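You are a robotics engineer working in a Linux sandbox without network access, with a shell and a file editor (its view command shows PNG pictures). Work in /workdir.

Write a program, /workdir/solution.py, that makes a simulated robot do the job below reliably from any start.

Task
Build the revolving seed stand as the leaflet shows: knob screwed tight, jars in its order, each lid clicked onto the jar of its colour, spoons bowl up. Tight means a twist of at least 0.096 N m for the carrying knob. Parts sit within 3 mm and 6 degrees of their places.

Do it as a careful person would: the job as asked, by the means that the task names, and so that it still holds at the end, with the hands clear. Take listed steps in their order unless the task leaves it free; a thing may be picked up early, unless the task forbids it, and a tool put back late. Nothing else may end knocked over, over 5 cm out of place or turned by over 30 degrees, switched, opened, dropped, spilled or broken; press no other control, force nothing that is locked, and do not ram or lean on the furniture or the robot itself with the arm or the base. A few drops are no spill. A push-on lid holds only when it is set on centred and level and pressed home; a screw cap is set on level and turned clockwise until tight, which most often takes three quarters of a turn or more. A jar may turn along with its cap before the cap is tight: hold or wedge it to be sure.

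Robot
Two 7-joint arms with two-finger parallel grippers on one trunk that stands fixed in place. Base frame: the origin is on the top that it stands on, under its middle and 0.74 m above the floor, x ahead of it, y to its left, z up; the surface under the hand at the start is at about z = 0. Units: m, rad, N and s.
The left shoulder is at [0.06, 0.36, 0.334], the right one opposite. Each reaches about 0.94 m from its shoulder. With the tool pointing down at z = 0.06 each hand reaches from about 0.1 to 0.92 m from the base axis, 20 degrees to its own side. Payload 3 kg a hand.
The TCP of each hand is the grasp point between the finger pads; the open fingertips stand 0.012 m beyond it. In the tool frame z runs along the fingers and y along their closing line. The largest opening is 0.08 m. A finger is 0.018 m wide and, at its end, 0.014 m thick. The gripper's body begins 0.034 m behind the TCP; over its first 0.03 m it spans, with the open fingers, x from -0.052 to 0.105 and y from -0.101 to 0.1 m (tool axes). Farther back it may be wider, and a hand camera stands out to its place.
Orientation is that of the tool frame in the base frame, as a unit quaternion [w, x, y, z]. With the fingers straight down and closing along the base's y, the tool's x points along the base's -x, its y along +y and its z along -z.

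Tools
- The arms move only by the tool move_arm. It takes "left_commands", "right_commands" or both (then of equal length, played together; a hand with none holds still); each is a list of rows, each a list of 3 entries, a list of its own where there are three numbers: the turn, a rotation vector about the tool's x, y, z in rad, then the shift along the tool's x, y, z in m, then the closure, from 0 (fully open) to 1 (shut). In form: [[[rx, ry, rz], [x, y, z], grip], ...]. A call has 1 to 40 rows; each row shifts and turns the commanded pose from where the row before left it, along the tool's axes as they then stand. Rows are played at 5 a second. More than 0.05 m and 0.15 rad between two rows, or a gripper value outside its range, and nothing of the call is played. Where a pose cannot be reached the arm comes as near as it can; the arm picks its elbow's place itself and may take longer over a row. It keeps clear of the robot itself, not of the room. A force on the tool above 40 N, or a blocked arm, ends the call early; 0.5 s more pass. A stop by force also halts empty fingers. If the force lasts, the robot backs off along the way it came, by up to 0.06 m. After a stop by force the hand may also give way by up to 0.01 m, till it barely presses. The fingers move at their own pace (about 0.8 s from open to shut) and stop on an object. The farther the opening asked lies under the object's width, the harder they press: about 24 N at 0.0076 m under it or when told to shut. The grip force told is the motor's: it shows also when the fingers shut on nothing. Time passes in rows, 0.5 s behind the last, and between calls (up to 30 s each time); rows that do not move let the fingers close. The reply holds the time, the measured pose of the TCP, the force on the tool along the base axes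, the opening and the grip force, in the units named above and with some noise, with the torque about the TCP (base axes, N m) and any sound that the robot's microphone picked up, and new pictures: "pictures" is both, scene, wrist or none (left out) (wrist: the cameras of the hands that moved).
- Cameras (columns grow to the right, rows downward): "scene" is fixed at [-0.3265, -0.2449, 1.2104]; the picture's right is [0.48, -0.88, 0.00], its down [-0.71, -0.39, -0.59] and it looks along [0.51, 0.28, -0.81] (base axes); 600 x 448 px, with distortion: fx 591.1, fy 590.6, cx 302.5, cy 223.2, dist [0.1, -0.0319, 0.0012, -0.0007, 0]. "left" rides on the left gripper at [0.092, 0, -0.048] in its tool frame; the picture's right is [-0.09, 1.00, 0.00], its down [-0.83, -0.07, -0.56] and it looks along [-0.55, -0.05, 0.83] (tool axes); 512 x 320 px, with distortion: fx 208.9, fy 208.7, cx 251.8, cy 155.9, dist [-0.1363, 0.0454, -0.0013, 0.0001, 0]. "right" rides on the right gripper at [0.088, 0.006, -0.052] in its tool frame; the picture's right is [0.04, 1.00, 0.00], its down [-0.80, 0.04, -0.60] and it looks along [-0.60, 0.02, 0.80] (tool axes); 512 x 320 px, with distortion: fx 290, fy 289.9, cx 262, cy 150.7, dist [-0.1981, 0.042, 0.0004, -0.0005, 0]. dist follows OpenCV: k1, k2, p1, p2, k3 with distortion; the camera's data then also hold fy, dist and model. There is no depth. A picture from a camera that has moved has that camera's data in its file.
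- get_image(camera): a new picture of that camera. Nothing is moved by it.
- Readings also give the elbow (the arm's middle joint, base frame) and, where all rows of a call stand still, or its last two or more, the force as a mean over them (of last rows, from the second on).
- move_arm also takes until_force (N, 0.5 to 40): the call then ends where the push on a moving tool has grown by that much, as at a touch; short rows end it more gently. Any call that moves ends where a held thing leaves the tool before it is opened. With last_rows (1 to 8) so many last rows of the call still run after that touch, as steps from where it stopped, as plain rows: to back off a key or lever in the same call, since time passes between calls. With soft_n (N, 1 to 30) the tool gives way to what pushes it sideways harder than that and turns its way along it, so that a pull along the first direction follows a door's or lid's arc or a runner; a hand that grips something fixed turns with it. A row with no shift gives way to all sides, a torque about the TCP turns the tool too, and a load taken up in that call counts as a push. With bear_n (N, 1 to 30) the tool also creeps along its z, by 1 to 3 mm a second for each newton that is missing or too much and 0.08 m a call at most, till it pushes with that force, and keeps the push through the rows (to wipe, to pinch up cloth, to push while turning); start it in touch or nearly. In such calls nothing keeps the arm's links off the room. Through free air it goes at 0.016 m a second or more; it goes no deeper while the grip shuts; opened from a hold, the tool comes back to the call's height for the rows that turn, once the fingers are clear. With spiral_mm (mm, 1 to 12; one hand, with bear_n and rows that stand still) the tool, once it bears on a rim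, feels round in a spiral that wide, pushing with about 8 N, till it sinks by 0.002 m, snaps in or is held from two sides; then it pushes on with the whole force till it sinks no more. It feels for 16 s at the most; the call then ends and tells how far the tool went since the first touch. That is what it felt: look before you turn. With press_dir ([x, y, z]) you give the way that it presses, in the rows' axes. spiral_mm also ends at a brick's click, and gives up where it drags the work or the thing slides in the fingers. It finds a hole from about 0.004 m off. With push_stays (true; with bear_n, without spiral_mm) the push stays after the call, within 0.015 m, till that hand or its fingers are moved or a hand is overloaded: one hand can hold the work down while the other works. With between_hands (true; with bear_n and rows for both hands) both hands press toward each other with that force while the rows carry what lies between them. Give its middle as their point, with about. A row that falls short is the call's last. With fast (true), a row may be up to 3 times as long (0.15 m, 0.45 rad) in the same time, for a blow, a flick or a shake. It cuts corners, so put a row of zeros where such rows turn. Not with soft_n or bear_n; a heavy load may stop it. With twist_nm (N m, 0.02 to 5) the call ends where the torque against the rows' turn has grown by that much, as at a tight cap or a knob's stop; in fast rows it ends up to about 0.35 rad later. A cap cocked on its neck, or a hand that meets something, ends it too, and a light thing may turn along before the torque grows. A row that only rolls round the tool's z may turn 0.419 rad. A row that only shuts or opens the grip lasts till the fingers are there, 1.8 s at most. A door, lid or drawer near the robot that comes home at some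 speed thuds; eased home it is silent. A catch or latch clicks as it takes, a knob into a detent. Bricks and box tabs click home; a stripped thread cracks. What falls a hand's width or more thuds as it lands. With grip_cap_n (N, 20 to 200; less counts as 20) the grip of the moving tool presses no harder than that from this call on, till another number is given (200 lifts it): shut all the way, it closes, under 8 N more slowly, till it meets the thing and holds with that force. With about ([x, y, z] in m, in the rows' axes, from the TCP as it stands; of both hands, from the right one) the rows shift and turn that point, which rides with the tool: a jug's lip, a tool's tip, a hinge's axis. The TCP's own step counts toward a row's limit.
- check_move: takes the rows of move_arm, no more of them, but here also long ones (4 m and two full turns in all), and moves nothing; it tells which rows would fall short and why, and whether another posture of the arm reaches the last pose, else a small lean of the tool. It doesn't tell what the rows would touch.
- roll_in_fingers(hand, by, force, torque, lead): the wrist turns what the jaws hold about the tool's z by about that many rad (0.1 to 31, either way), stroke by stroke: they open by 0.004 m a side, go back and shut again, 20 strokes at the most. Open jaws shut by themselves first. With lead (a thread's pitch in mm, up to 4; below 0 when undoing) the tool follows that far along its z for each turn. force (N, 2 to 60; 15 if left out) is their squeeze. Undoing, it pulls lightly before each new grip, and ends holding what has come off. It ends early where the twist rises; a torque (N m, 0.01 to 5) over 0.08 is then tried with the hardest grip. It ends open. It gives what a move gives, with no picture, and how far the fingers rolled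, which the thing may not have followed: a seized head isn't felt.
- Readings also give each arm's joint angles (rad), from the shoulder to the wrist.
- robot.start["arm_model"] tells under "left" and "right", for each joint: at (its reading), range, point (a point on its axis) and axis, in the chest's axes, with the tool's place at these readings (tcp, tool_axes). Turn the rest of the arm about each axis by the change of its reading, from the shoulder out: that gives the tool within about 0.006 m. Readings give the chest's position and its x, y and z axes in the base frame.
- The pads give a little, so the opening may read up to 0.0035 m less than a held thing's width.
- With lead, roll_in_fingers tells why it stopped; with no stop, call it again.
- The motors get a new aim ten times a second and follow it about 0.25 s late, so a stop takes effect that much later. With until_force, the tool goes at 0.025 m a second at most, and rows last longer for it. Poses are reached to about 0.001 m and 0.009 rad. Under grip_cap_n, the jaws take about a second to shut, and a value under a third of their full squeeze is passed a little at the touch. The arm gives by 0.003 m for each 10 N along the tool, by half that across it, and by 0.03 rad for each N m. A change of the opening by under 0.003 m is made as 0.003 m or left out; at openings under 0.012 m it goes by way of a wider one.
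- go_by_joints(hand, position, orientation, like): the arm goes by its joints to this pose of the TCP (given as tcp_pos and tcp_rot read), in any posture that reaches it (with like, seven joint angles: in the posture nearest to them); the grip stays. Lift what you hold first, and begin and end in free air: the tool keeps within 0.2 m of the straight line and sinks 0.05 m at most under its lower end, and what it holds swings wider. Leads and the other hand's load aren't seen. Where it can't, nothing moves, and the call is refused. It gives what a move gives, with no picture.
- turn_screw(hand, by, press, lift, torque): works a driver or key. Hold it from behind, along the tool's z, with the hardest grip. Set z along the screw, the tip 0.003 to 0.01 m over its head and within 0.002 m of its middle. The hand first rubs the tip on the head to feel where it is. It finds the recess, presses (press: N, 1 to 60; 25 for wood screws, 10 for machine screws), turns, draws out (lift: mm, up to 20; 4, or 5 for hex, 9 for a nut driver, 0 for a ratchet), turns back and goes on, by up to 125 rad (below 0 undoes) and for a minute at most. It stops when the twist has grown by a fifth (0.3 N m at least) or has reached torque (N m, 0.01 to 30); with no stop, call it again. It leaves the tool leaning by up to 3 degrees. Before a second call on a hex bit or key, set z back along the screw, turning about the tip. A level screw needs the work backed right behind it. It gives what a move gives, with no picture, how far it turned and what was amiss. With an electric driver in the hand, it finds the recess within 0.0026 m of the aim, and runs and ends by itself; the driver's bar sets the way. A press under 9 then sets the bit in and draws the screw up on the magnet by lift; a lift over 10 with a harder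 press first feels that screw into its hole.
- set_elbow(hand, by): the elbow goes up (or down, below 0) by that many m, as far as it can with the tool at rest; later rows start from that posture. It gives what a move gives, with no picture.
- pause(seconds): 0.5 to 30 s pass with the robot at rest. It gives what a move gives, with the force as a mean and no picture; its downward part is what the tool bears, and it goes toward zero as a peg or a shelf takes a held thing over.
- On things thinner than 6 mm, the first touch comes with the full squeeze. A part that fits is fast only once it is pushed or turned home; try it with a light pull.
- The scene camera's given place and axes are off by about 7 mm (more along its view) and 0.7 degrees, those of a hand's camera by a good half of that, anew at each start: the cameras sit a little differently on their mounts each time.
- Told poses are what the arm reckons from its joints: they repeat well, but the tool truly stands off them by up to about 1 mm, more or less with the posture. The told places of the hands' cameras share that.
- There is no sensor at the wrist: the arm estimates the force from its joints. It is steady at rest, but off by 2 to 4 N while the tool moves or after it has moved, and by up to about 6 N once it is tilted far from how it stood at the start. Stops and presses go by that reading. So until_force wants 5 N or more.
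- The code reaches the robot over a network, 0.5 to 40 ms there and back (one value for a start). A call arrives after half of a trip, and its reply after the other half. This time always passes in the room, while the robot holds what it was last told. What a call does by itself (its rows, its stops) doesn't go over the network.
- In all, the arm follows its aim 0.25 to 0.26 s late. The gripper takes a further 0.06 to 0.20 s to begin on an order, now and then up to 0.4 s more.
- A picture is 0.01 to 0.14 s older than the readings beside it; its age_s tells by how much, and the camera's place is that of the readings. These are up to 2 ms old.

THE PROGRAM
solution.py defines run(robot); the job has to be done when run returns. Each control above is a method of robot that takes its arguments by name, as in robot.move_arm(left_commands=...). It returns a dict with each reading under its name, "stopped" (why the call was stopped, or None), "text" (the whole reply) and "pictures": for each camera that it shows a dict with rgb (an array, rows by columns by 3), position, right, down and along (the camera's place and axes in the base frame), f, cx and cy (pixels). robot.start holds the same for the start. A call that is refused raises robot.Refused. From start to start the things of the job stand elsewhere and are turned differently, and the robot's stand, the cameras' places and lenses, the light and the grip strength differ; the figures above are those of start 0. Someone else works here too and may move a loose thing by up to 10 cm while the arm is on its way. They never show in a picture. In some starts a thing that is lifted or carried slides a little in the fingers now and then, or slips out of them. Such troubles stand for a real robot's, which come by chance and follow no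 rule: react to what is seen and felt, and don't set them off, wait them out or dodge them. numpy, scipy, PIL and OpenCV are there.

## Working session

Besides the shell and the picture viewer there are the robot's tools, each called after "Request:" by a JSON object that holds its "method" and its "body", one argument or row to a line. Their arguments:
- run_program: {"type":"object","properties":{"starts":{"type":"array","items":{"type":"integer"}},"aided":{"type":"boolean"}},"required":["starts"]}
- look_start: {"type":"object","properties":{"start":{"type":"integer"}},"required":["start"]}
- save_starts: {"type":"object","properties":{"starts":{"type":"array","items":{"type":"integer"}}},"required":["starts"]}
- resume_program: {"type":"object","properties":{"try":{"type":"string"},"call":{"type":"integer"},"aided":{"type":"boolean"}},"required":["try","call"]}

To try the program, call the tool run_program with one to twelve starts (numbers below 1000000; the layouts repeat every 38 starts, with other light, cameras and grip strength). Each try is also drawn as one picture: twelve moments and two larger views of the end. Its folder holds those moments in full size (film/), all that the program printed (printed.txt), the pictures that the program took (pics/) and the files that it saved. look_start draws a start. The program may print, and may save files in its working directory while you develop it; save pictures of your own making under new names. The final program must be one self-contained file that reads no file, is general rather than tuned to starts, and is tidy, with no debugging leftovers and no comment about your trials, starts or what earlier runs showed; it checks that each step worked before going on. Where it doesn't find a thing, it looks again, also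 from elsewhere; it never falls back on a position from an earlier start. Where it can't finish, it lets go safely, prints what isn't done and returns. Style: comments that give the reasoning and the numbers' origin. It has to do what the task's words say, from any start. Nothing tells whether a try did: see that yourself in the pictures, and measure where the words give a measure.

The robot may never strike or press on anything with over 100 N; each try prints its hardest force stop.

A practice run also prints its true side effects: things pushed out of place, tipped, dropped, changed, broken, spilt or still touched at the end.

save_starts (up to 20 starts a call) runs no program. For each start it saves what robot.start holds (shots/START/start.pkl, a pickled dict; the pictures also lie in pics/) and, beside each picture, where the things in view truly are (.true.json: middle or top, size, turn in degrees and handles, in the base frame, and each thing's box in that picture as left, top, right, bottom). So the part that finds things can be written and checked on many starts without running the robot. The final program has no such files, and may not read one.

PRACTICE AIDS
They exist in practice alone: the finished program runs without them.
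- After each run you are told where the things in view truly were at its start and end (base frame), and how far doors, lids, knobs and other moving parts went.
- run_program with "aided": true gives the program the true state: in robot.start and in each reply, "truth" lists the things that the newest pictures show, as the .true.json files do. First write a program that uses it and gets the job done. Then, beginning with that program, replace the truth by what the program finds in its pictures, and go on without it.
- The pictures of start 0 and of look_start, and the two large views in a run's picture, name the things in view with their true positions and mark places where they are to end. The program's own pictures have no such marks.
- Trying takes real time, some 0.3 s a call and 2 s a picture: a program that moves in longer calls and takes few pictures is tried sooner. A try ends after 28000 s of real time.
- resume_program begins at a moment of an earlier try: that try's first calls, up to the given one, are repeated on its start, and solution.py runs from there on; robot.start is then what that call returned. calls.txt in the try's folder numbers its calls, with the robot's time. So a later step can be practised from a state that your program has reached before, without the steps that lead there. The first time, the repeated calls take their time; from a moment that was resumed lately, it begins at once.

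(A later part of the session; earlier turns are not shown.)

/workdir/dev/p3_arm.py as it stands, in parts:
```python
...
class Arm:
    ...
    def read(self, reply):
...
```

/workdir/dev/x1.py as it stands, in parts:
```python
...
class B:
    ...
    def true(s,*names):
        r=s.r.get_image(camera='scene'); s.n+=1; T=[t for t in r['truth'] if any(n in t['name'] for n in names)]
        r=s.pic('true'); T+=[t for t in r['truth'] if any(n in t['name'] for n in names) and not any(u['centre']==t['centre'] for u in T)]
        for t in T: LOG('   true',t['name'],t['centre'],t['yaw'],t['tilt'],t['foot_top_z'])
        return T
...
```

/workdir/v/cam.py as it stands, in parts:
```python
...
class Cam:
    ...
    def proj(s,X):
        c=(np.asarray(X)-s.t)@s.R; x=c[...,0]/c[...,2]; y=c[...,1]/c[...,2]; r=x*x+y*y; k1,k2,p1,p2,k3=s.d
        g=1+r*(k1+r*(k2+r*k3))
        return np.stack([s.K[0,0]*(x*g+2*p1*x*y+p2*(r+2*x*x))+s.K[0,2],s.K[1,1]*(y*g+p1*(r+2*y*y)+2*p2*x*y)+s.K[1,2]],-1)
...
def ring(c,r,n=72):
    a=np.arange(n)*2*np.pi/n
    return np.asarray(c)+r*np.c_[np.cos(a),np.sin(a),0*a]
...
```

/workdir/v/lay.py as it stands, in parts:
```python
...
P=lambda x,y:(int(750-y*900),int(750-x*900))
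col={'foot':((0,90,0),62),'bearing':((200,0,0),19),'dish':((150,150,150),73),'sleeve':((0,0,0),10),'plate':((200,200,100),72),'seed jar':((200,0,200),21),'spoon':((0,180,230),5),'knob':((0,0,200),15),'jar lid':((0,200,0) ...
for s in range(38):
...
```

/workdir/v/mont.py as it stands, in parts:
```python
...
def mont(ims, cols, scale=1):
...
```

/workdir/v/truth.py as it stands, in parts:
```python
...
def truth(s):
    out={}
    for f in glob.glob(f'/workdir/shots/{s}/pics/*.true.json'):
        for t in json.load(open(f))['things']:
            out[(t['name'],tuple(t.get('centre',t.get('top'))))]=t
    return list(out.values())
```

```bash
cd /workdir && cat dev/x1.py v/mont.py v/truth.py v/cam.py v/ba0.py v/wall.py v/last.sh
```

```text
import numpy as np, cv2, pickle
from scipy.spatial.transform import Rotation as Rot
from scipy.optimize import least_squares
np.set_printoptions(precision=2,suppress=True,linewidth=200)
def q2R(q): return Rot.from_quat([q[1],q[2],q[3],q[0]]).as_matrix()
def R2q(R):
    q=Rot.from_matrix(R).as_quat(); return [float(q[3]),float(q[0]),float(q[1]),float(q[2])]
DOWN=np.diag([-1.,1,-1])
def Rz(a): return Rot.from_rotvec([0,0,a]).as_matrix()
def Ry(a): return Rot.from_rotvec([0,a,0]).as_matrix()
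def Rx(a): return Rot.from_rotvec([a,0,0]).as_matrix()
def LOG(*a):
    with open('log.txt','a') as f: print(*a,file=f)
KNOWN=('stops so far','clock','left_','right_','chest','left joints','right joints')
class B:
    def __init__(s,robot,h='left'):
        s.r=robot; s.st=robot.start; s.log=[]; s.h=h
        s.grip=1-s.st[h+'_gripper_width']/0.08 if s.st[h+'_gripper_force']<3 else 1.0; s.grip=float(np.clip(s.grip,0,1))
        s.p,s.R=s.pose(); s.n=0
    def pose(s): return np.array(s.st[s.h+'_tcp_pos']),q2R(s.st[s.h+'_tcp_rot'])
    def rep(s,what,st):
        s.st=st; h=s.h; p1,R1=s.pose(); s.n+=1
        LOG(s.n,what,'at',p1*1000,'e',(p1-s.p)*1000,Rot.from_matrix(s.R.T@R1).as_rotvec().round(4)*1000,'t',st['clock'],'F',st[h+'_contact_force'],st[h+'_ft_torque'],'w',st[h+'_gripper_width'],st[h+'_gripper_force'],' | '.join(l[:160].replace('the force on the tool changed by as much as was asked; the commanded pose now lies on the row\'s line, as far along as the tool got','touch') for l in st['text'].split('\n') if not l.startswith(KNOWN)))
        if st['stopped'] or 'out of reach' in st['text'] or np.linalg.norm(p1-s.p)>0.012: s.p,s.R=s.pose()
        return st
    def rows(s,p,R,step=0.045,turn=0.14):
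        p0,R0=s.p,s.R; rv=Rot.from_matrix(R0.T@R).as_rotvec()
        n=int(max(1,np.ceil(np.linalg.norm(p-p0)/step),np.ceil(np.linalg.norm(rv)/turn)))
        return [[(rv/n).tolist(),((R0@Rot.from_rotvec(rv*i/n).as_matrix()).T@(p-p0)/n).tolist(),s.grip] for i in range(n)]
    def go(s,p,R=None,step=0.04,**k):
        if R is None: R=s.R
        p=np.array(p,float); rows=s.rows(p,R,step); assert len(rows)<=40
        s.p,s.R=p,R
        return s.rep('go'+str(k or ''),s.r.move_arm(**{s.h+'_commands':rows},**k))
    def still(s,n,**k):
        st=s.rep('still'+str(k or ''),s.r.move_arm(**{s.h+'_commands':[[[0,0,0],[0,0,0],s.grip]]*n},**k))
        if 'bear_n' in k or 'soft_n' in k: s.p,s.R=s.pose()
        return st
    def setgrip(s,w,**k):
        s.grip=float(np.clip(1-w/0.08,0,1)); return s.still(1,**k)
    def pic(s,tag='',h=None):
        h=h or s.h; s.n+=1
        r=s.r.get_image(camera=h); p=dict(r['pictures'][h]); p['tag']=tag; p['hand']=h; p['tcp']=s.pose(); p['w']=s.st[s.h+'_gripper_width']
        p['truth']=r.get('truth'); s.log.append(p); return p
    def true(s,*names):
        r=s.r.get_image(camera='scene'); s.n+=1; T=[t for t in r['truth'] if any(n in t['name'] for n in names)]
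        r=s.pic('true'); T+=[t for t in r['truth'] if any(n in t['name'] for n in names) and not any(u['centre']==t['centre'] for u in T)]
        for t in T: LOG('   true',t['name'],t['centre'],t['yaw'],t['tilt'],t['foot_top_z'])
        return T
    def save(s): pickle.dump(s.log,open('log.pkl','wb'))
CAL=np.array([-0.3531,1.2016,-7.1317,-1.9004,-4.3067,1.0104])/1000
class Cam:
    def __init__(s,p,c=np.zeros(6)):
        s.p=p; R=np.array([p['right'],p['down'],p['along']]).T; u,_,v=np.linalg.svd(R); R=u@v
        s.R0=R; s.R=R@Rot.from_rotvec(c[3:]).as_matrix(); s.t=np.array(p['position'])+R@c[:3]
        s.K=np.array([[p['f'],0,p['cx']],[0,p['fy'],p['cy']],[0,0,1]]); s.d=np.array(p['dist'],float); s.rgb=p['rgb']
    def proj(s,X):
        c=(np.asarray(X)-s.t)@s.R; x=c[...,0]/c[...,2]; y=c[...,1]/c[...,2]; r=x*x+y*y; k1,k2,p1,p2,k3=s.d
        g=1+r*(k1+r*(k2+r*k3))
        return np.stack([s.K[0,0]*(x*g+2*p1*x*y+p2*(r+2*x*x))+s.K[0,2],s.K[1,1]*(y*g+p1*(r+2*y*y)+2*p2*x*y)+s.K[1,2]],-1)
    def norm(s,uv):
        n=cv2.undistortPointsIter(np.asarray(uv,float).reshape(-1,1,2),s.K,s.d,None,None,(3,50,1e-9)).reshape(-1,2)
        return np.c_[n,np.ones(len(n))]
    def ray(s,uv):
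        d=s.norm(uv)@s.R.T; return d/np.linalg.norm(d,axis=1)[:,None]
    def plane(s,uv,z):
        d=s.ray(uv); return s.t+d*((z-s.t[2])/d[:,2])[:,None]
def tri(cams,uvs):
    A=np.zeros((3,3)); b=np.zeros(3)
    for c,uv in zip(cams,uvs):
        d=c.ray(uv)[0]; M=np.eye(3)-np.outer(d,d); A+=M; b+=M@c.t
    return np.linalg.solve(A,b)
def ring(c,r,n=72):
    a=np.arange(n)*2*np.pi/n
    return np.asarray(c)+r*np.c_[np.cos(a),np.sin(a),0*a]
def edges(cam,P,w):
    uv=cam.proj(P); t=np.roll(uv,-1,0)-np.roll(uv,1,0); t/=np.linalg.norm(t,axis=1)[:,None]; n=np.c_[t[:,1],-t[:,0]]
    s=np.arange(-w-1,w+1.01,0.25); Q=(uv[:,None]+s[None,:,None]*n[:,None]).astype(np.float32)
    v=cv2.remap(cam.rgb.astype(np.float32),Q[...,0],Q[...,1],cv2.INTER_CUBIC)
    g=np.linalg.norm(v[:,6:]-v[:,:-6],axis=2); s=s[3:-3]; i=np.argmax(g*np.exp(-(s/w)**2),1)
    ok=(g.max(1)>8)&(uv[:,0]>6)&(uv[:,0]<505)&(uv[:,1]>6)&(uv[:,1]<313)
    i2=np.array([max(0,k-2)+np.argmax(gg[max(0,k-2):k+3]) for k,gg in zip(i,g)])
    return uv+n*s[i2][:,None],n,ok
def fit(cam,x,rings,ws=(8,5,3,2,1.5)):
    x=np.array(x,float)
    def P(x,g):
        a=x[2]+g[4] if len(g)>3 else 0; o=g[3] if len(g)>3 else 0
        return ring([x[0]+o*np.cos(a),x[1]+o*np.sin(a),g[0]],g[1])
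    for w in ws:
        E=[]
        for g in rings:
            Q=P(x,g); e,n,ok=edges(cam,Q,w); f=((Q-Q.mean(0))*(cam.t-Q)).sum(1)
            if g[2]: ok&=f*g[2]>0
            E.append((e,n,ok))
        r=least_squares(lambda x:np.concatenate([((cam.proj(P(x,g))-e)*n).sum(1)[ok] for g,(e,n,ok) in zip(rings,E)]),x,loss='cauchy',f_scale=w/4,x_scale=1e-3); x=r.x
    LOG('   fit',x*1000,len(r.fun),np.median(abs(r.fun)).round(2)); return x
Z0=-.0058
RINGS={'foot':[(.005,.0619,-1),(-.0024,.0617,1)],'bearing':[(.0034,.0044,0),(.0047,.0186,-1)],'dish':[(.012,.0042,0),(.012,.0118,0)],'sleeve':[(.0095,.0099,-1),(-.0047,.0099,1)],'plate':[(.0138,.0042,0),(.0138,.0117,0)],
 'seed jar':[(.0458,.0212,1),(.0383,.0209,1),(.0458,.021,-1)],'jar lid':[(.0053,.0235,-1),(-.005,.0235,1)]}
KP=np.array([(0,11.9),(4,11.9),(8.5,8),(30,7),(36,8.8),(40,14),(45,15.1),(52.5,15.1),(58,11.5)])/1000
def outline(cam,o,a,prof=KP):
    e1=np.cross(a,[.3,.5,.8]); e1/=np.linalg.norm(e1); e2=np.cross(a,e1); t=np.arange(48)*np.pi/24
    s=np.unique(np.r_[prof[:,0],np.arange(0,prof[-1,0],.002)]); r=np.interp(s,*prof.T)
    loc=np.dstack([r[:,None]*np.cos(t),r[:,None]*np.sin(t),s[:,None]+0*t]); P=o+loc@np.array([e1,e2,a]); uv=cam.proj(P); lo=uv.min((0,1))-3
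    q=((uv-lo)*6).round().astype(np.int32); m=np.zeros(q.max((0,1))[::-1]+20,np.uint8)
    for i in range(len(s)-1): cv2.fillConvexPoly(m,cv2.convexHull(q[i:i+2].reshape(-1,2)),1)
    d=cv2.distanceTransform(m,cv2.DIST_L2,3); k=d[q[...,1],q[...,0]]<1.5; g=cv2.GaussianBlur(m.astype(np.float32),(0,0),4); gy,gx=np.gradient(g); n=-np.c_[gx[q[k][:,1],q[k][:,0]],gy[q[k][:,1],q[k][:,0]]]
    return P[k],n/np.linalg.norm(n,axis=1)[:,None]
def edges2(cam,uv,n,w):
    s=np.arange(-w-1,w+1.01,0.25); Q=(uv[:,None]+s[None,:,None]*n[:,None]).astype(np.float32)
    v=cv2.remap(cam.rgb.astype(np.float32),Q[...,0],Q[...,1],cv2.INTER_CUBIC)
    g=np.linalg.norm(v[:,6:]-v[:,:-6],axis=2); s=s[3:-3]; i=np.argmax(g*np.exp(-(s/w)**2),1)
    ok=(g.max(1)>8)&(uv[:,0]>6)&(uv[:,0]<505)&(uv[:,1]>6)&(uv[:,1]<313)
    i2=np.array([max(0,k-2)+np.argmax(gg[max(0,k-2):k+3]) for k,gg in zip(i,g)])
    return uv+n*s[i2][:,None],ok
def fitknob(cam,pose,x):
    x=np.array(x,float)
    for w in (14,10,7,5,3,2,1.5):
        o,a=pose(x); P,n=outline(cam,o,a); e,ok=edges2(cam,cam.proj(P),n,w)
        def f(x):
            o2,a2=pose(x); return ((cam.proj(o2+Rot.from_rotvec(np.cross(a,a2)).apply(P-o))-e)*n).sum(1)[ok]
        r=least_squares(f,x,loss='cauchy',f_scale=w/4,x_scale=1e-3); x=r.x
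    LOG('   fitknob',x*1000,len(r.fun),np.median(abs(r.fun)).round(2)); return x
def lying(x):
    a=np.array([np.cos(x[2])*.9976,np.sin(x[2])*.9976,.07]); return np.array([x[0],x[1],Z0+.015])-a*.047,a
def standing(x): return np.array([x[0],x[1],Z0]),np.array([0,0,1.])
import cv2, numpy as np, sys
def mont(ims, cols, scale=1):
    h=max(i.shape[0] for i in ims); w=max(i.shape[1] for i in ims)
    rows=(len(ims)+cols-1)//cols
    o=np.zeros((rows*h,cols*w,3),np.uint8)
    for k,i in enumerate(ims):
        if i.ndim==2: i=np.dstack([i]*3)
        o[k//cols*h:k//cols*h+i.shape[0],k%cols*w:k%cols*w+i.shape[1]]=i
    if scale!=1: o=cv2.resize(o,None,fx=scale,fy=scale,interpolation=cv2.INTER_CUBIC if scale>1 else cv2.INTER_AREA)
    return o
if __name__=='__main__':
    cv2.imwrite(sys.argv[1],mont([cv2.imread(f) for f in sys.argv[4:]],int(sys.argv[2]),float(sys.argv[3])))
import json,glob,pickle,numpy as np
def truth(s):
    out={}
    for f in glob.glob(f'/workdir/shots/{s}/pics/*.true.json'):
        for t in json.load(open(f))['things']:
            out[(t['name'],tuple(t.get('centre',t.get('top'))))]=t
    return list(out.values())
import numpy as np, cv2, pickle
from scipy.spatial.transform import Rotation as Rot
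from scipy.optimize import least_squares
np.set_printoptions(precision=4,suppress=True,linewidth=160)
class Cam:
    def __init__(s,p,c=np.zeros(6)):
        s.p=p; R=np.array([p['right'],p['down'],p['along']]).T; u,_,v=np.linalg.svd(R); R=u@v
        s.R0=R; s.R=R@Rot.from_rotvec(c[3:]).as_matrix(); s.t=np.array(p['position'])+R@c[:3]
        s.K=np.array([[p['f'],0,p['cx']],[0,p['fy'],p['cy']],[0,0,1]]); s.d=np.array(p['dist'],float); s.rgb=p['rgb']
    def proj(s,X):
        c=(np.asarray(X)-s.t)@s.R; x=c[...,0]/c[...,2]; y=c[...,1]/c[...,2]; r=x*x+y*y; k1,k2,p1,p2,k3=s.d
        g=1+r*(k1+r*(k2+r*k3))
        return np.stack([s.K[0,0]*(x*g+2*p1*x*y+p2*(r+2*x*x))+s.K[0,2],s.K[1,1]*(y*g+p1*(r+2*y*y)+2*p2*x*y)+s.K[1,2]],-1)
    def norm(s,uv):
        n=cv2.undistortPointsIter(np.asarray(uv,float).reshape(-1,1,2),s.K,s.d,None,None,(3,50,1e-9)).reshape(-1,2)
        return np.c_[n,np.ones(len(n))]
    def ray(s,uv):
        d=s.norm(uv)@s.R.T; return d/np.linalg.norm(d,axis=1)[:,None]
    def plane(s,uv,z):
        d=s.ray(uv); return s.t+d*((z-s.t[2])/d[:,2])[:,None]
def tri(cams,uvs):
    A=np.zeros((3,3)); b=np.zeros(3)
    for c,uv in zip(cams,uvs):
        d=c.ray(uv)[0]; M=np.eye(3)-np.outer(d,d); A+=M; b+=M@c.t
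    return np.linalg.solve(A,b)
def ring(c,r,n=72):
    a=np.arange(n)*2*np.pi/n
    return np.asarray(c)+r*np.c_[np.cos(a),np.sin(a),0*a]
def crop(cam,X,rad,curves=(),size=500,gain=1):
    uv=cam.proj(X); h=rad*cam.K[0,0]/((X-cam.t)@cam.R[:,2]); k=size/(2*h)
    M=np.array([[-k,0,size/2+k*uv[0]],[0,-k,size/2+k*uv[1]]])
    im=cv2.convertScaleAbs(cv2.warpAffine(cam.rgb[...,::-1].copy(),M,(size,size),flags=cv2.INTER_CUBIC),alpha=gain)
    for c in curves:
        for q in cam.proj(c)@M[:,:2].T+M[:,2]: cv2.circle(im,(int(q[0]*8),int(q[1]*8)),6,(0,0,255),-1,cv2.LINE_AA,3)
    return im
import sys; sys.path.insert(0,'v')
from cam import *
L=pickle.load(open('runs/004_start15/log.pkl','rb'))
for i,p in enumerate(L):
    for t in p['truth']:
        if 'foot' in t['name']: print(i,t['centre'][:2],end=';')
sift=cv2.SIFT_create(contrastThreshold=0.02,enable_precise_upscale=True)
F=[]
for p in L:
    g=cv2.cvtColor(p['rgb'],cv2.COLOR_RGB2GRAY); m=np.full(g.shape,255,np.uint8); m[190:,370:]=0; m[215:,:200]=0
    k,d=sift.detectAndCompute(g,m); F.append((np.array([a.pt for a in k]),d))
C=[Cam(p) for p in L]; bf=cv2.BFMatcher(); M=[]
def res(ci,cj,ni,nj):
    a=ni@ci.R.T; b=nj@cj.R.T; t=cj.t-ci.t; n=np.cross(a,b); nn=np.linalg.norm(n,axis=1)
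    da=np.einsum('ij,ij->i',np.cross(t,b),n)/nn**2; db=np.einsum('ij,ij->i',np.cross(t,a),n)/nn**2
    return (n@t)/nn/np.hypot(da,db)*300,da,db
for i in range(3,len(L)):
    for j in range(i+1,len(L)):
        mm=[a for a,b in bf.knnMatch(F[i][1],F[j][1],k=2) if a.distance<0.75*b.distance]
        if len(mm)<4: continue
        ni=C[i].norm(F[i][0][[a.queryIdx for a in mm]]); nj=C[j].norm(F[j][0][[a.trainIdx for a in mm]])
        r,da,db=res(C[i],C[j],ni,nj); ok=(abs(r)<10)&(da>0.08)&(db>0.08)&(da<1)&((C[i].t[2]+(ni@C[i].R.T)[:,2]*da)>-0.03)
        if ok.sum()>=4: M.append((i,j,ni[ok],nj[ok]))
print(len(M),sum(len(m[2]) for m in M))
def f(c):
    C=[Cam(p,c) for p in L]
    return np.concatenate([res(C[i],C[j],a,b)[0] for i,j,a,b in M])
r=least_squares(f,np.zeros(6),loss='cauchy',f_scale=1); r=least_squares(f,r.x,loss='cauchy',f_scale=0.4)
print(r.x*1000,np.median(abs(f(np.zeros(6)))),np.median(abs(r.fun)),np.sqrt(np.diag(np.linalg.inv(r.jac.T@r.jac)))*400)
np.save('v/cal15.npy',r.x)
import sys; sys.path.insert(0,'/workdir/v')
from cam import *; from mont import mont
X,Y=np.meshgrid(np.arange(1.05,-.25,-.007),np.arange(.85,-.85,-.007),indexing='ij'); P=np.dstack([X,Y,X*0-.005]); out=[]
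for s in range(36):
    st=pickle.load(open(f'/workdir/shots/{s}/start.pkl','rb')); c=Cam(st['pictures']['scene']); uv=c.proj(P).astype(np.float32)
    im=cv2.remap(c.rgb[...,::-1].copy(),uv[...,0],uv[...,1],1); im=cv2.convertScaleAbs(im,alpha=130/np.median(c.rgb)); q=(P-c.t)@c.R; im[np.hypot(q[...,0],q[...,1])>q[...,2]]=0
    for y in(.36,-.36): cv2.circle(im,(int((.85-y)/.007),int(.99/.007)),int(.4/.007),(0,0,255),1)
    cv2.putText(im,str(s),(2,180),0,.5,(0,255,255)); out.append(im)
cv2.imwrite('/workdir/v/a.png',mont(out,6))
R=$(ls -d runs/* | tail -1); grep -v ' go at' $R/log.txt | tr -s ' ' | sed -E 's/ e \[[^]]*\] \[[^]]*\]//' | cut -c1-330; tail -1 $R/calls.txt
python3 - <<F
import pickle,cv2,sys
sys.path.insert(0,'v')
from mont import mont
L=pickle.load(open('$R/log.pkl','rb'))
ims=[p['rgb'][::-1,::-1,::-1] if p['hand']!='scene' else p['rgb'][64:384,44:556,::-1] for p in L if p['tag']!='true']
cv2.imwrite('v/a.png',mont(ims,${1:-4},${2:-0.9}))
F
```

View /workdir/start0/pics/000_scene.png

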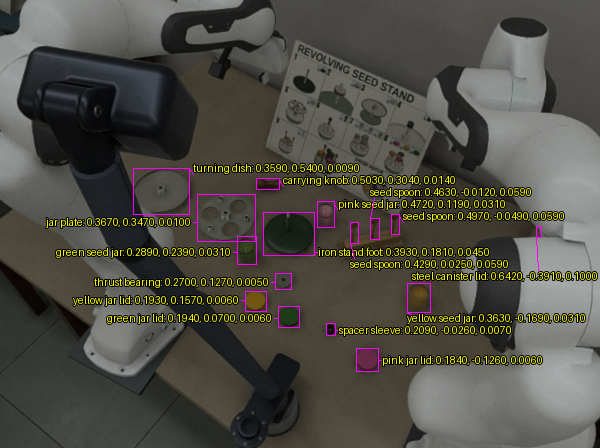

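```bash
cd /workdir && cat > v/sv.py <<'E'
import pickle,cv2,sys
sys.path.insert(0,'v')
from mont import mont
L=pickle.load(open(sys.argv[1]+'/log.pkl','rb'))
ims=[p['rgb'][::-1,::-1,::-1] if p['hand']!='scene' else cv2.resize(p['rgb'][...,::-1],(428,320),interpolation=cv2.INTER_AREA) for p in L]
cv2.imwrite(sys.argv[2],mont(ims,4,0.95))
E
python3 v/sv.py runs/022_start0 v/a.png; python3 v/sv.py runs/022_start22 v/b.png
```

```text
(no output)
```

View /workdir/v/a.png

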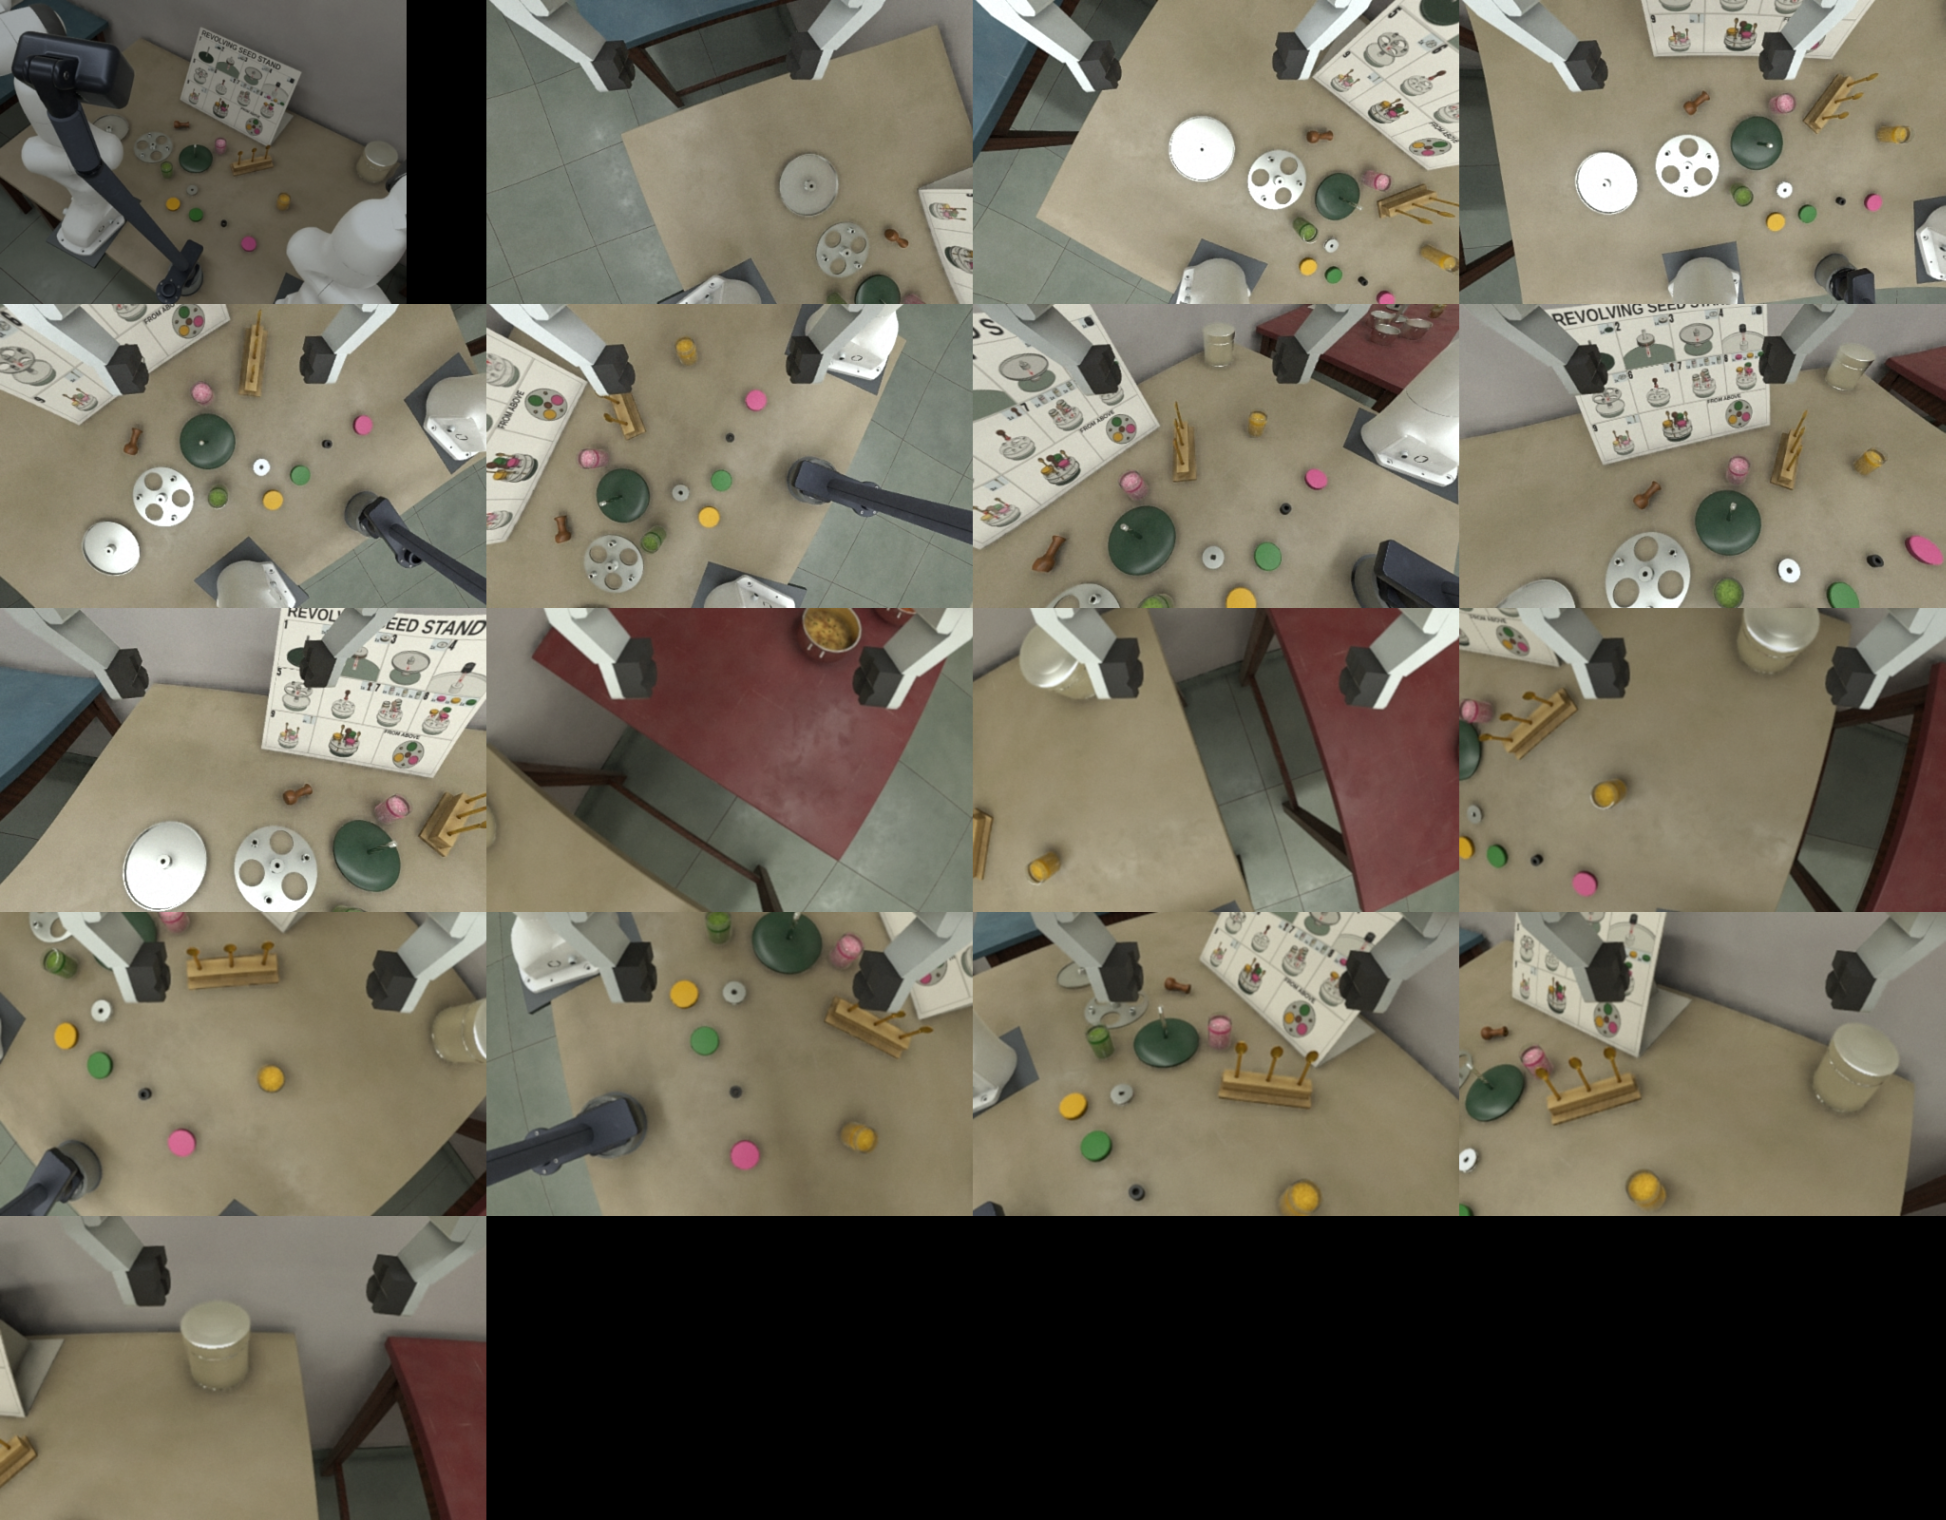

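View /workdir/v/b.png

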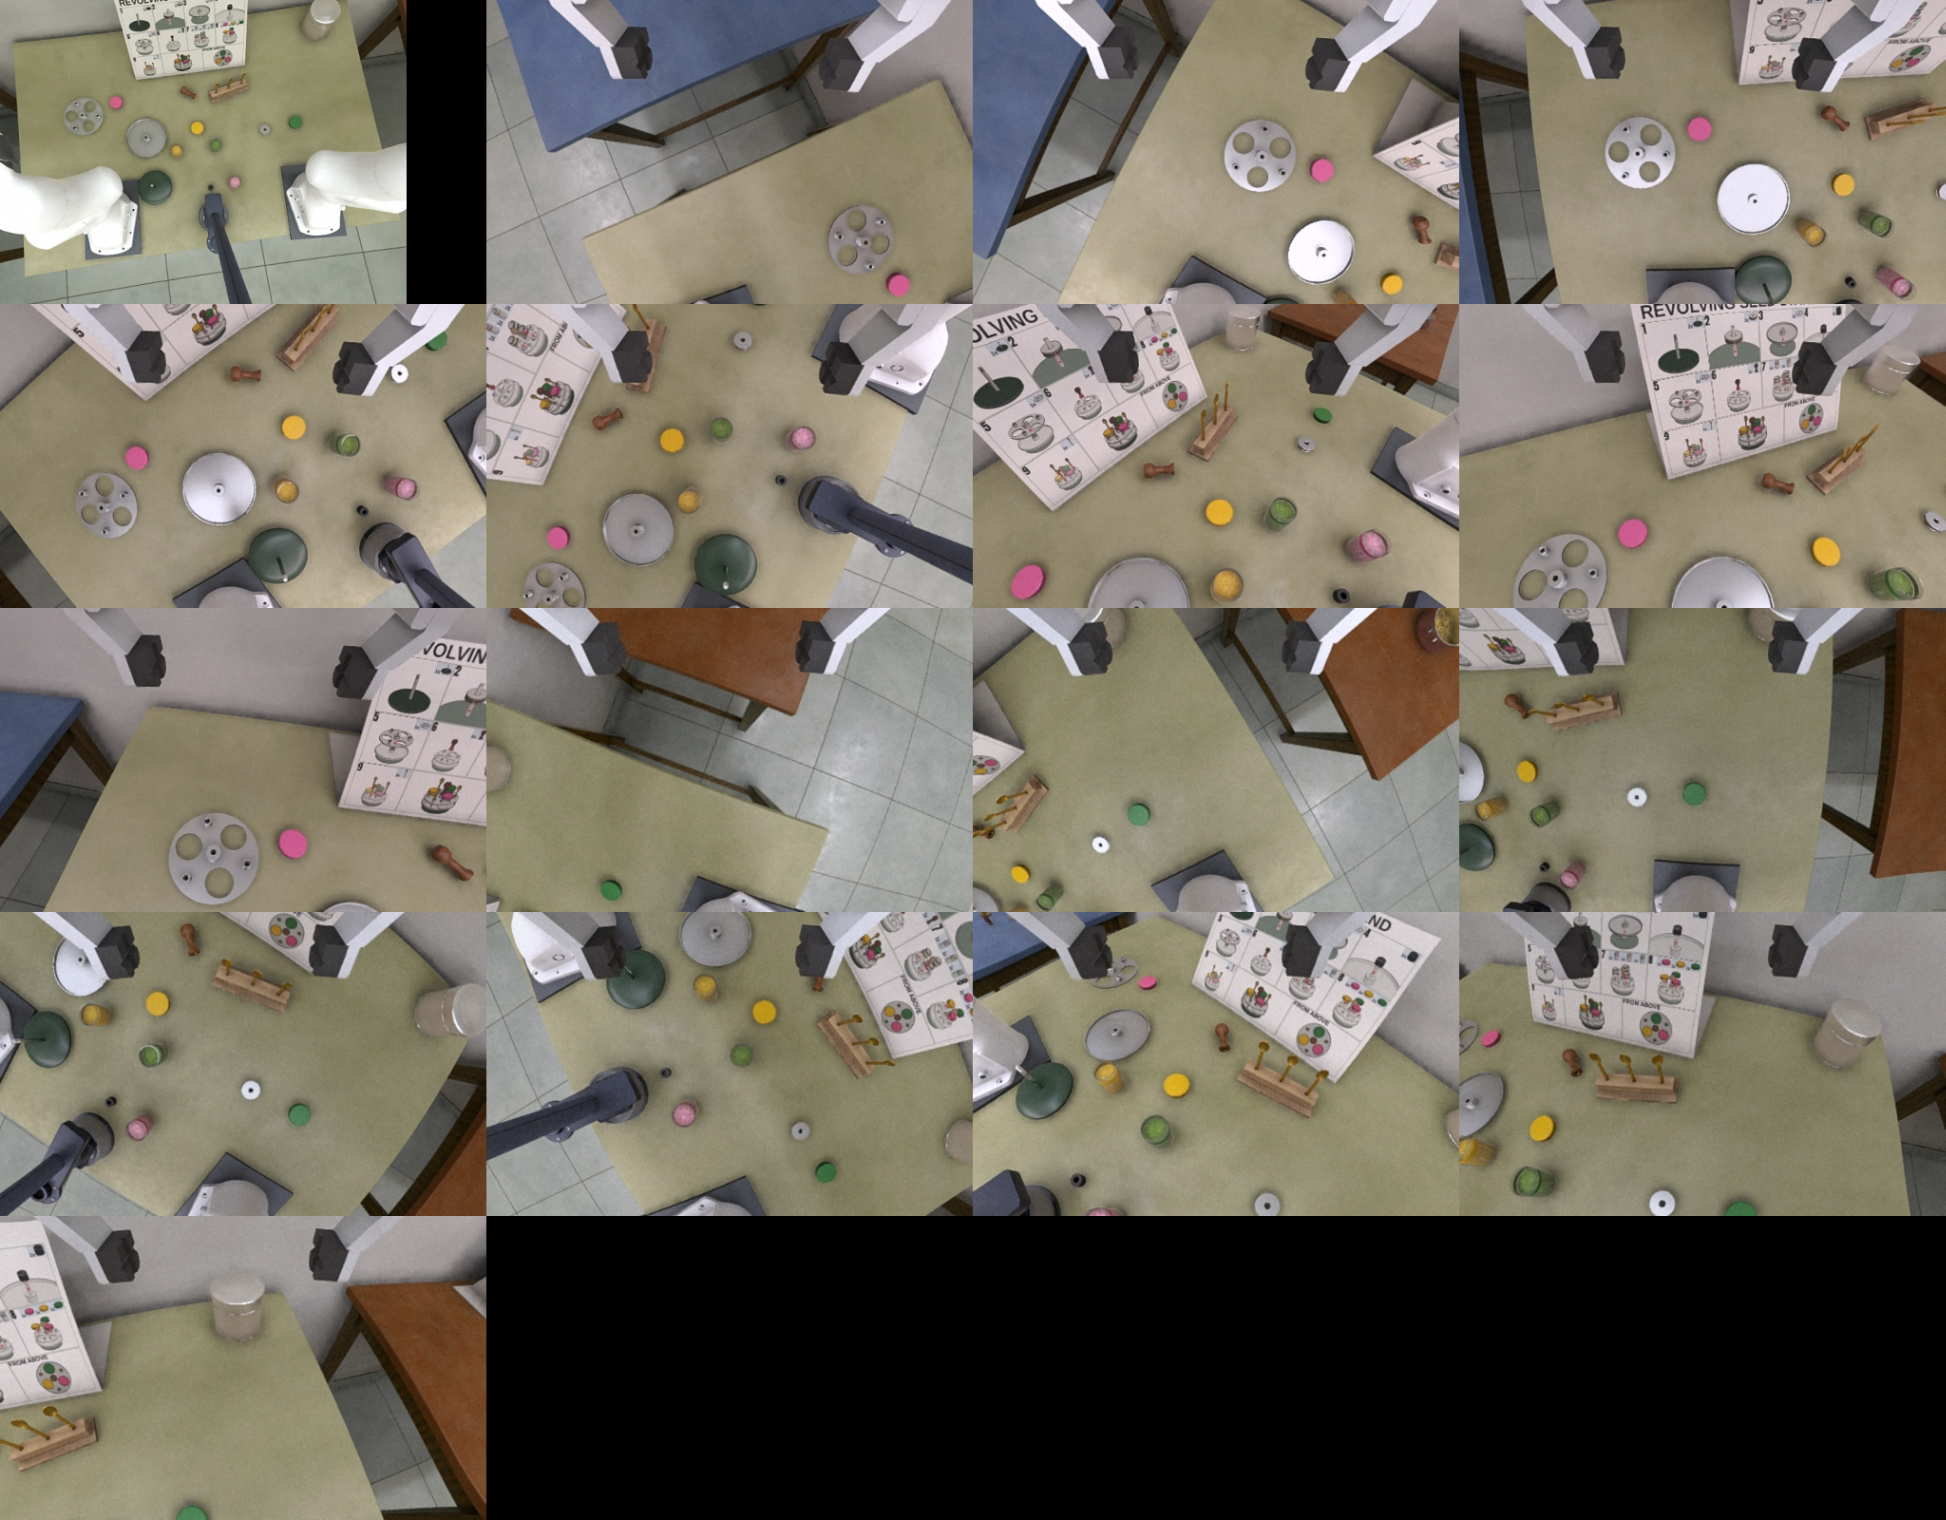

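```bash
cd /workdir && cat > v/col.py <<'E'
import sys; sys.path.insert(0,'v')
from cam import *; from truth import truth
import collections
import matplotlib; matplotlib.use('Agg'); import matplotlib.pyplot as plt
def lab(rgb):
    l=np.log(np.asarray(rgb,float)+10); return np.stack([l[...,0]-l[...,1],l[...,1]-l[...,2],(l[...,0]+l[...,1])/2],-1)
SP={'foot':(.014,.04),'bearing':(.01,.012),'dish':(.003,.045),'sleeve':(.010,.003),'plate':(.0035,.068),'seed jar':(.048,.012),'jar lid':(.012,.012),'knob':(.012,.003),'spoon':(.097,.001),'canister':(.112,.03)}
D=collections.defaultdict(list); T=[]
def add(p,tr):
    c=Cam(p); z0=[t['foot_top_z'][0] for t in tr if 'lid' in t['name'] and 'jar' in t['name'] or 'foot' in t['name']]
    if not z0: return
    z0=z0[0]; L=lab(p['rgb']).astype(np.float32); h,w=L.shape[:2]
    def samp(P):
        uv=c.proj(P).astype(np.float32)
        if uv.min()<2 or uv[:,0].max()>w-3 or uv[:,1].max()>(h-3 if w==600 else 215): return None
        return np.median(cv2.remap(L,uv[None,:,0],uv[None,:,1],1)[0],0)
    for t in tr:
        k=[k for k in SP if k in t['name']]
        if not k or 'centre' not in t or 'block' in t['name'] or 'rack' in t['name']: continue
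        z,r=SP[k[0]]; x,y=t['centre'][:2]; a=samp(ring([x,y,z0+z],r)); b=samp(ring([x,y,z0],r+.05))
        if a is None or b is None: continue
        D[t['name']].append(np.r_[a,b])
for s in (0,3,4,7,22,37):
    for p in pickle.load(open(f'runs/022_start{s}/log.pkl','rb'))[1:]: add(p,p['truth'])
import json
for s in range(40):
    st=pickle.load(open(f'shots/{s}/start.pkl','rb'))
    for k in ('left','right'): add(st['pictures'][k],json.load(open(f'shots/{s}/pics/000_{k}.true.json'))['things'])
fig,ax=plt.subplots(2,2,figsize=(16,13))
for i,(k,v) in enumerate(sorted(D.items())):
    v=np.array(v); d=v[:,:3]-v[:,3:]; print(f'{k:22}',len(v),np.median(v[:,:3],0).round(2),(1.5*np.median(abs(v[:,:3]-np.median(v[:,:3],0)),0)).round(2),'rel',np.median(d,0).round(2),(1.5*np.median(abs(d-np.median(d,0)),0)).round(2))
    m='ox+'[i%3]; ax[0,0].plot(v[:,0],v[:,1],m,label=k,ms=4); ax[0,1].plot(d[:,0],d[:,1],m,ms=4); ax[1,0].plot(d[:,0],d[:,2],m,ms=4); ax[1,1].plot(v[:,3],v[:,4],'k.')
ax[0,0].legend(); plt.tight_layout(); plt.savefig('v/a.png',dpi=80)
print(set(t['name'] for s in range(40) for t in truth(s)))
E
python3 v/col.py
```

```text
Traceback (most recent call last):
  File "/workdir/v/col.py", line 4, in <module>
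    import matplotlib; matplotlib.use('Agg'); import matplotlib.pyplot as plt
    ^^^^^^^^^^^^^^^^^
ModuleNotFoundError: No module named 'matplotlib'
```

```bash
cd /workdir && python3 - <<'E'
s=open('v/col.py').read()
s=s.replace("import matplotlib; matplotlib.use('Agg'); import matplotlib.pyplot as plt\n","").replace("fig,ax=plt.subplots(2,2,figsize=(16,13))\n","")
s='\n'.join(l for l in s.split('\n') if 'ax[' not in l)
s+="\nv=np.concatenate(list(D.values()))[:,3:]; print(np.percentile(v,[2,10,50,90,98],axis=0))\nfor t in truth(0): print(t)"
open('v/col.py','w').write(s)
E
python3 v/col.py
```

```text
carrying knob          56 [0.34 0.37 4.5 ] [0.05 0.1  0.19] rel [ 0.28  0.18 -0.54] [0.05 0.08 0.2 ]
green jar lid          36 [-0.46  0.48  4.74] [0.1  0.13 0.17] rel [-0.5   0.33 -0.36] [0.09 0.11 0.18]
green seed jar         41 [-0.13  0.51  4.74] [0.03 0.08 0.11] rel [-0.18  0.34 -0.3 ] [0.03 0.09 0.12]
iron stand foot        27 [-0.16  0.16  4.35] [0.05 0.09 0.11] rel [-0.21  0.   -0.65] [0.03 0.06 0.14]
jar plate              18 [0.03 0.03 5.1 ] [0.02 0.07 0.27] rel [-0.03 -0.11  0.09] [0.04 0.03 0.36]
pink jar lid           34 [ 0.68 -0.33  5.03] [0.1  0.09 0.11] rel [ 0.63 -0.47 -0.03] [0.08 0.1  0.12]
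pink seed jar          50 [ 0.29 -0.06  5.07] [0.03 0.07 0.11] rel [ 0.23 -0.21  0.03] [0.03 0.06 0.14]
seed spoon             132 [0.23 0.68 4.76] [0.08 0.32 0.19] rel [ 0.16  0.51 -0.23] [0.07 0.31 0.2 ]
spacer sleeve          36 [0.03 0.08 4.19] [0.02 0.07 0.2 ] rel [-0.03 -0.09 -0.96] [0.03 0.05 0.26]
steel canister lid     11 [0.03 0.11 5.06] [0.03 0.08 0.08] rel [-0.04 -0.06  0.09] [0.02 0.03 0.15]
thrust bearing         35 [0.01 0.03 5.36] [0.04 0.07 0.26] rel [-0.04 -0.12  0.2 ] [0.05 0.08 0.23]
turning dish           24 [0.02 0.   5.41] [0.03 0.04 0.25] rel [-0.04 -0.13  0.27] [0.02 0.07 0.26]
yellow jar lid         41 [0.21 0.94 5.35] [0.04 0.24 0.09] rel [0.16 0.78 0.26] [0.04 0.27 0.1 ]
yellow seed jar        42 [0.19 0.65 5.06] [0.04 0.09 0.1 ] rel [0.14 0.51 0.03] [0.03 0.12 0.08]
{'carrying knob', 'pink jar lid', 'spoon block', 'steel canister', 'green jar lid', 'yellow jar lid', 'yellow seed jar', 'steel canister lid', 'green seed jar', 'jar plate', 'iron stand foot', 'leaflet', 'pink seed jar', 'turning dish', 'thrust bearing', 'spacer sleeve', 'seed spoon'}
[[-0.0431 -0.007   4.7856]
 [ 0.008   0.0193  4.8886]
 [ 0.0538  0.1821  5.0616]
 [ 0.1179  0.2669  5.2294]
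 [ 0.1423  0.3153  5.3445]]
{'name': 'iron stand foot', 'centre': [0.393, 0.181, 0.045], 'size': [0.124, 0.124, 0.091], 'yaw': -107.0, 'tilt': 0, 'foot_top_z': [0.0, 0.091], 'box': [124, -15, 200, 60]}
{'name': 'thrust bearing', 'centre': [0.27, 0.127, 0.005], 'size': [0.038, 0.036, 0.01], 'yaw': -165.0, 'tilt': 0, 'foot_top_z': [0.0, 0.01]}
{'name': 'turning dish', 'centre': [0.359, 0.54, 0.009], 'size': [0.146, 0.146, 0.018], 'yaw': -106.0, 'tilt': 0, 'foot_top_z': [0.0, 0.018], 'box': [331, -14, 418, 29]}
{'name': 'spacer sleeve', 'centre': [0.209, -0.026, 0.007], 'size': [0.02, 0.02, 0.015], 'yaw': 53.0, 'tilt': 0, 'foot_top_z': [0.0, 0.015]}
{'name': 'jar plate', 'centre': [0.367, 0.347, 0.01], 'size': [0.142, 0.144, 0.02], 'yaw': 16.0, 'tilt': 0, 'foot_top_z': [0.0, 0.02], 'box': [212, -15, 302, 38]}
{'name': 'green seed jar', 'centre': [0.289, 0.239, 0.031], 'size': [0.042, 0.042, 0.062], 'yaw': -92.0, 'tilt': 0, 'foot_top_z': [0.0, 0.062]}
{'name': 'yellow seed jar', 'centre': [0.363, -0.169, 0.031], 'size': [0.042, 0.042, 0.062], 'yaw': -23.0, 'tilt': 0, 'foot_top_z': [0.0, 0.062], 'box': [-30, 13, -19, 33]}
{'name': 'pink seed jar', 'centre': [0.472, 0.119, 0.031], 'size': [0.042, 0.042, 0.062], 'yaw': 154.0, 'tilt': 0, 'foot_top_z': [0.0, 0.062], 'box': [118, 58, 156, 89]}
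{'name': 'seed spoon', 'centre': [0.429, 0.025, 0.059], 'size': [0.018, 0.007, 0.102], 'yaw': -47.0, 'tilt': 2, 'foot_top_z': [0.008, 0.11], 'box': [45, 54, 84, 67]}
{'name': 'seed spoon', 'centre': [0.463, -0.012, 0.059], 'size': [0.018, 0.007, 0.102], 'yaw': -47.0, 'tilt': 2, 'foot_top_z': [0.008, 0.11], 'box': [38, 75, 76, 91]}
{'name': 'seed spoon', 'centre': [0.497, -0.049, 0.059], 'size': [0.018, 0.007, 0.102], 'yaw': -47.0, 'tilt': 2, 'foot_top_z': [0.008, 0.11], 'box': [32, 94, 69, 113]}
{'name': 'carrying knob', 'centre': [0.503, 0.304, 0.014], 'size': [0.03, 0.03, 0.058], 'yaw': -61.0, 'tilt': 86, 'foot_top_z': [-0.003, 0.031], 'box': [223, 63, 255, 90]}
{'name': 'green jar lid', 'centre': [0.194, 0.07, 0.006], 'size': [0.047, 0.047, 0.012], 'yaw': 35.0, 'tilt': 0, 'foot_top_z': [0.0, 0.012]}
{'name': 'yellow jar lid', 'centre': [0.193, 0.157, 0.006], 'size': [0.047, 0.047, 0.012], 'yaw': -147.0, 'tilt': 0, 'foot_top_z': [0.0, 0.012]}
{'name': 'pink jar lid', 'centre': [0.184, -0.126, 0.006], 'size': [0.047, 0.047, 0.012], 'yaw': 170.0, 'tilt': 0, 'foot_top_z': [0.0, 0.012]}
{'name': 'steel canister lid', 'centre': [0.642, -0.391, 0.1], 'size': [0.104, 0.106, 0.024], 'yaw': 166.0, 'tilt': 0, 'foot_top_z': [0.088, 0.112]}
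```

```bash
cd /workdir && python3 - <<'E'
import pickle,cv2,sys
sys.path.insert(0,'v')
from mont import mont
ims=[]
for r in ('004','016','019','020','021'):
    L=pickle.load(open(f'runs/{r}_start15/log.pkl','rb'))
    print(r,[(i,p.get('tag'),p['hand'][0]) for i,p in enumerate(L) if p.get('tag')!='true'])
L=pickle.load(open(f'runs/014_start15/log.pkl','rb'));print([(i,p.get('tag'),p['hand'][0]) for i,p in enumerate(L) if p.get('tag')!='true'])
L=pickle.load(open(f'runs/003_start15/log.pkl','rb'));print([(i,p.get('tag'),p['hand'][0]) for i,p in enumerate(L) if p.get('tag')!='true'])
E
```

```text
004 [(0, 'hand', 'l'), (1, 'hand', 'l'), (2, 'hand', 'l'), (3, 'jar plate', 'l'), (4, 'jar plate', 'l'), (5, 'jar plate', 'l'), (6, 'jar plate', 'l'), (7, 'jar plate', 'l'), (8, 'jar plate', 'l'), (9, 'jar plate', 'l'), (10, 'jar plate', 'l'), (11, 'turning dish', 'l'), (12, 'turning dish', 'l'), (13, 'turning dish', 'l'), (14, 'turning dish', 'l'), (15, 'turning dish', 'l'), (16, 'turning dish', 'l'), (17, 'turning dish', 'l'), (18, 'turning dish', 'l'), (19, 'tilt', 'l'), (20, 'tilt', 'l'), (21, 'tilt', 'l'), (22, 'tilt', 'l'), (23, 'carrying knob', 'l'), (24, 'carrying knob', 'l'), (25, 'carrying knob', 'l'), (26, 'carrying knob', 'l'), (27, 'iron stand foot', 'l'), (28, 'iron stand foot', 'l'), (29, 'iron stand foot', 'l'), (30, 'iron stand foot', 'l'), (31, 'iron stand foot', 'l'), (32, 'iron stand foot', 'l'), (33, 'iron stand foot', 'l'), (34, 'iron stand foot', 'l'), (35, 'thrust bearing', 'l'), (36, 'thrust bearing', 'l'), (37, 'thrust bearing', 'l'), (38, 'thrust bearing', 'l'), (39, 'pink seed jar', 'l'), (40, 'pink seed jar', 'l'), (41, 'pink seed jar', 'l'), (42, 'yellow jar lid', 'l'), (43, 'yellow jar lid', 'l'), (44, 'yellow jar lid', 'l'), (45, 'spoon', 'l'),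 (46, 'spoon', 'l'), (47, 'spoon', 'l')]
016 [(1, 'knob', 'l'), (3, 'knob', 'l'), (4, 'knob', 'l'), (5, 'held', 'l'), (8, 'held', 'l'), (11, 'knob', 'l'), (12, 'stands', 'l'), (13, 'held', 'l'), (15, 'above', 'l'), (16, 'above', 'l')]
019 [(0, 'plate', 'l'), (1, 'jar', 'l'), (2, 'held', 'l'), (3, 'over', 'l'), (4, 'in', 'l'), (7, 'lid', 'l'), (8, 'held', 'l'), (9, 'over', 'l'), (14, 'lid on', 'l'), (15, 'lid on', 'l'), (16, 'spoon', 'l'), (17, 'spoon', 'l')]
020 [(0, 'lid', 'l'), (1, 'held', 'l'), (2, 'over', 'l'), (7, 'lid on', 'l'), (8, 'lid on', 'l'), (9, 'spoon', 'l'), (10, 'spoon', 'l')]
021 [(0, 'at', 'l'), (1, 'held', 'l'), (2, 'held', 'l'), (4, 'over', 'l'), (8, 'at', 'l'), (9, 'held', 'l'), (10, 'held', 'l'), (12, 'over', 'l'), (16, 'at', 'l'), (17, 'held', 'l'), (18, 'held', 'l'), (20, 'over', 'l'), (24, 'end', 'l')]
[(0, 'knob', 'l'), (1, 'knob', 'l'), (2, 'at', 'l'), (3, 'held', 'l'), (6, 'held', 'l'), (9, 'stands', 'l'), (10, 'stands', 'l'), (11, 'held', 'l'), (13, 'above', 'l'), (14, 'above', 'l')]
[(0, 'jar plate', 'l'), (1, 'turning dish', 'l'), (2, 'carrying knob', 'l'), (3, 'iron stand foot', 'l'), (4, 'spacer sleeve', 'l'), (5, 'thrust bearing', 'l'), (6, 'pink seed jar', 'l'), (7, 'leaf', 'l'), (8, 'leaf', 'l'), (9, 'seed spoon', 'r'), (10, 'green jar lid', 'r')]
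```

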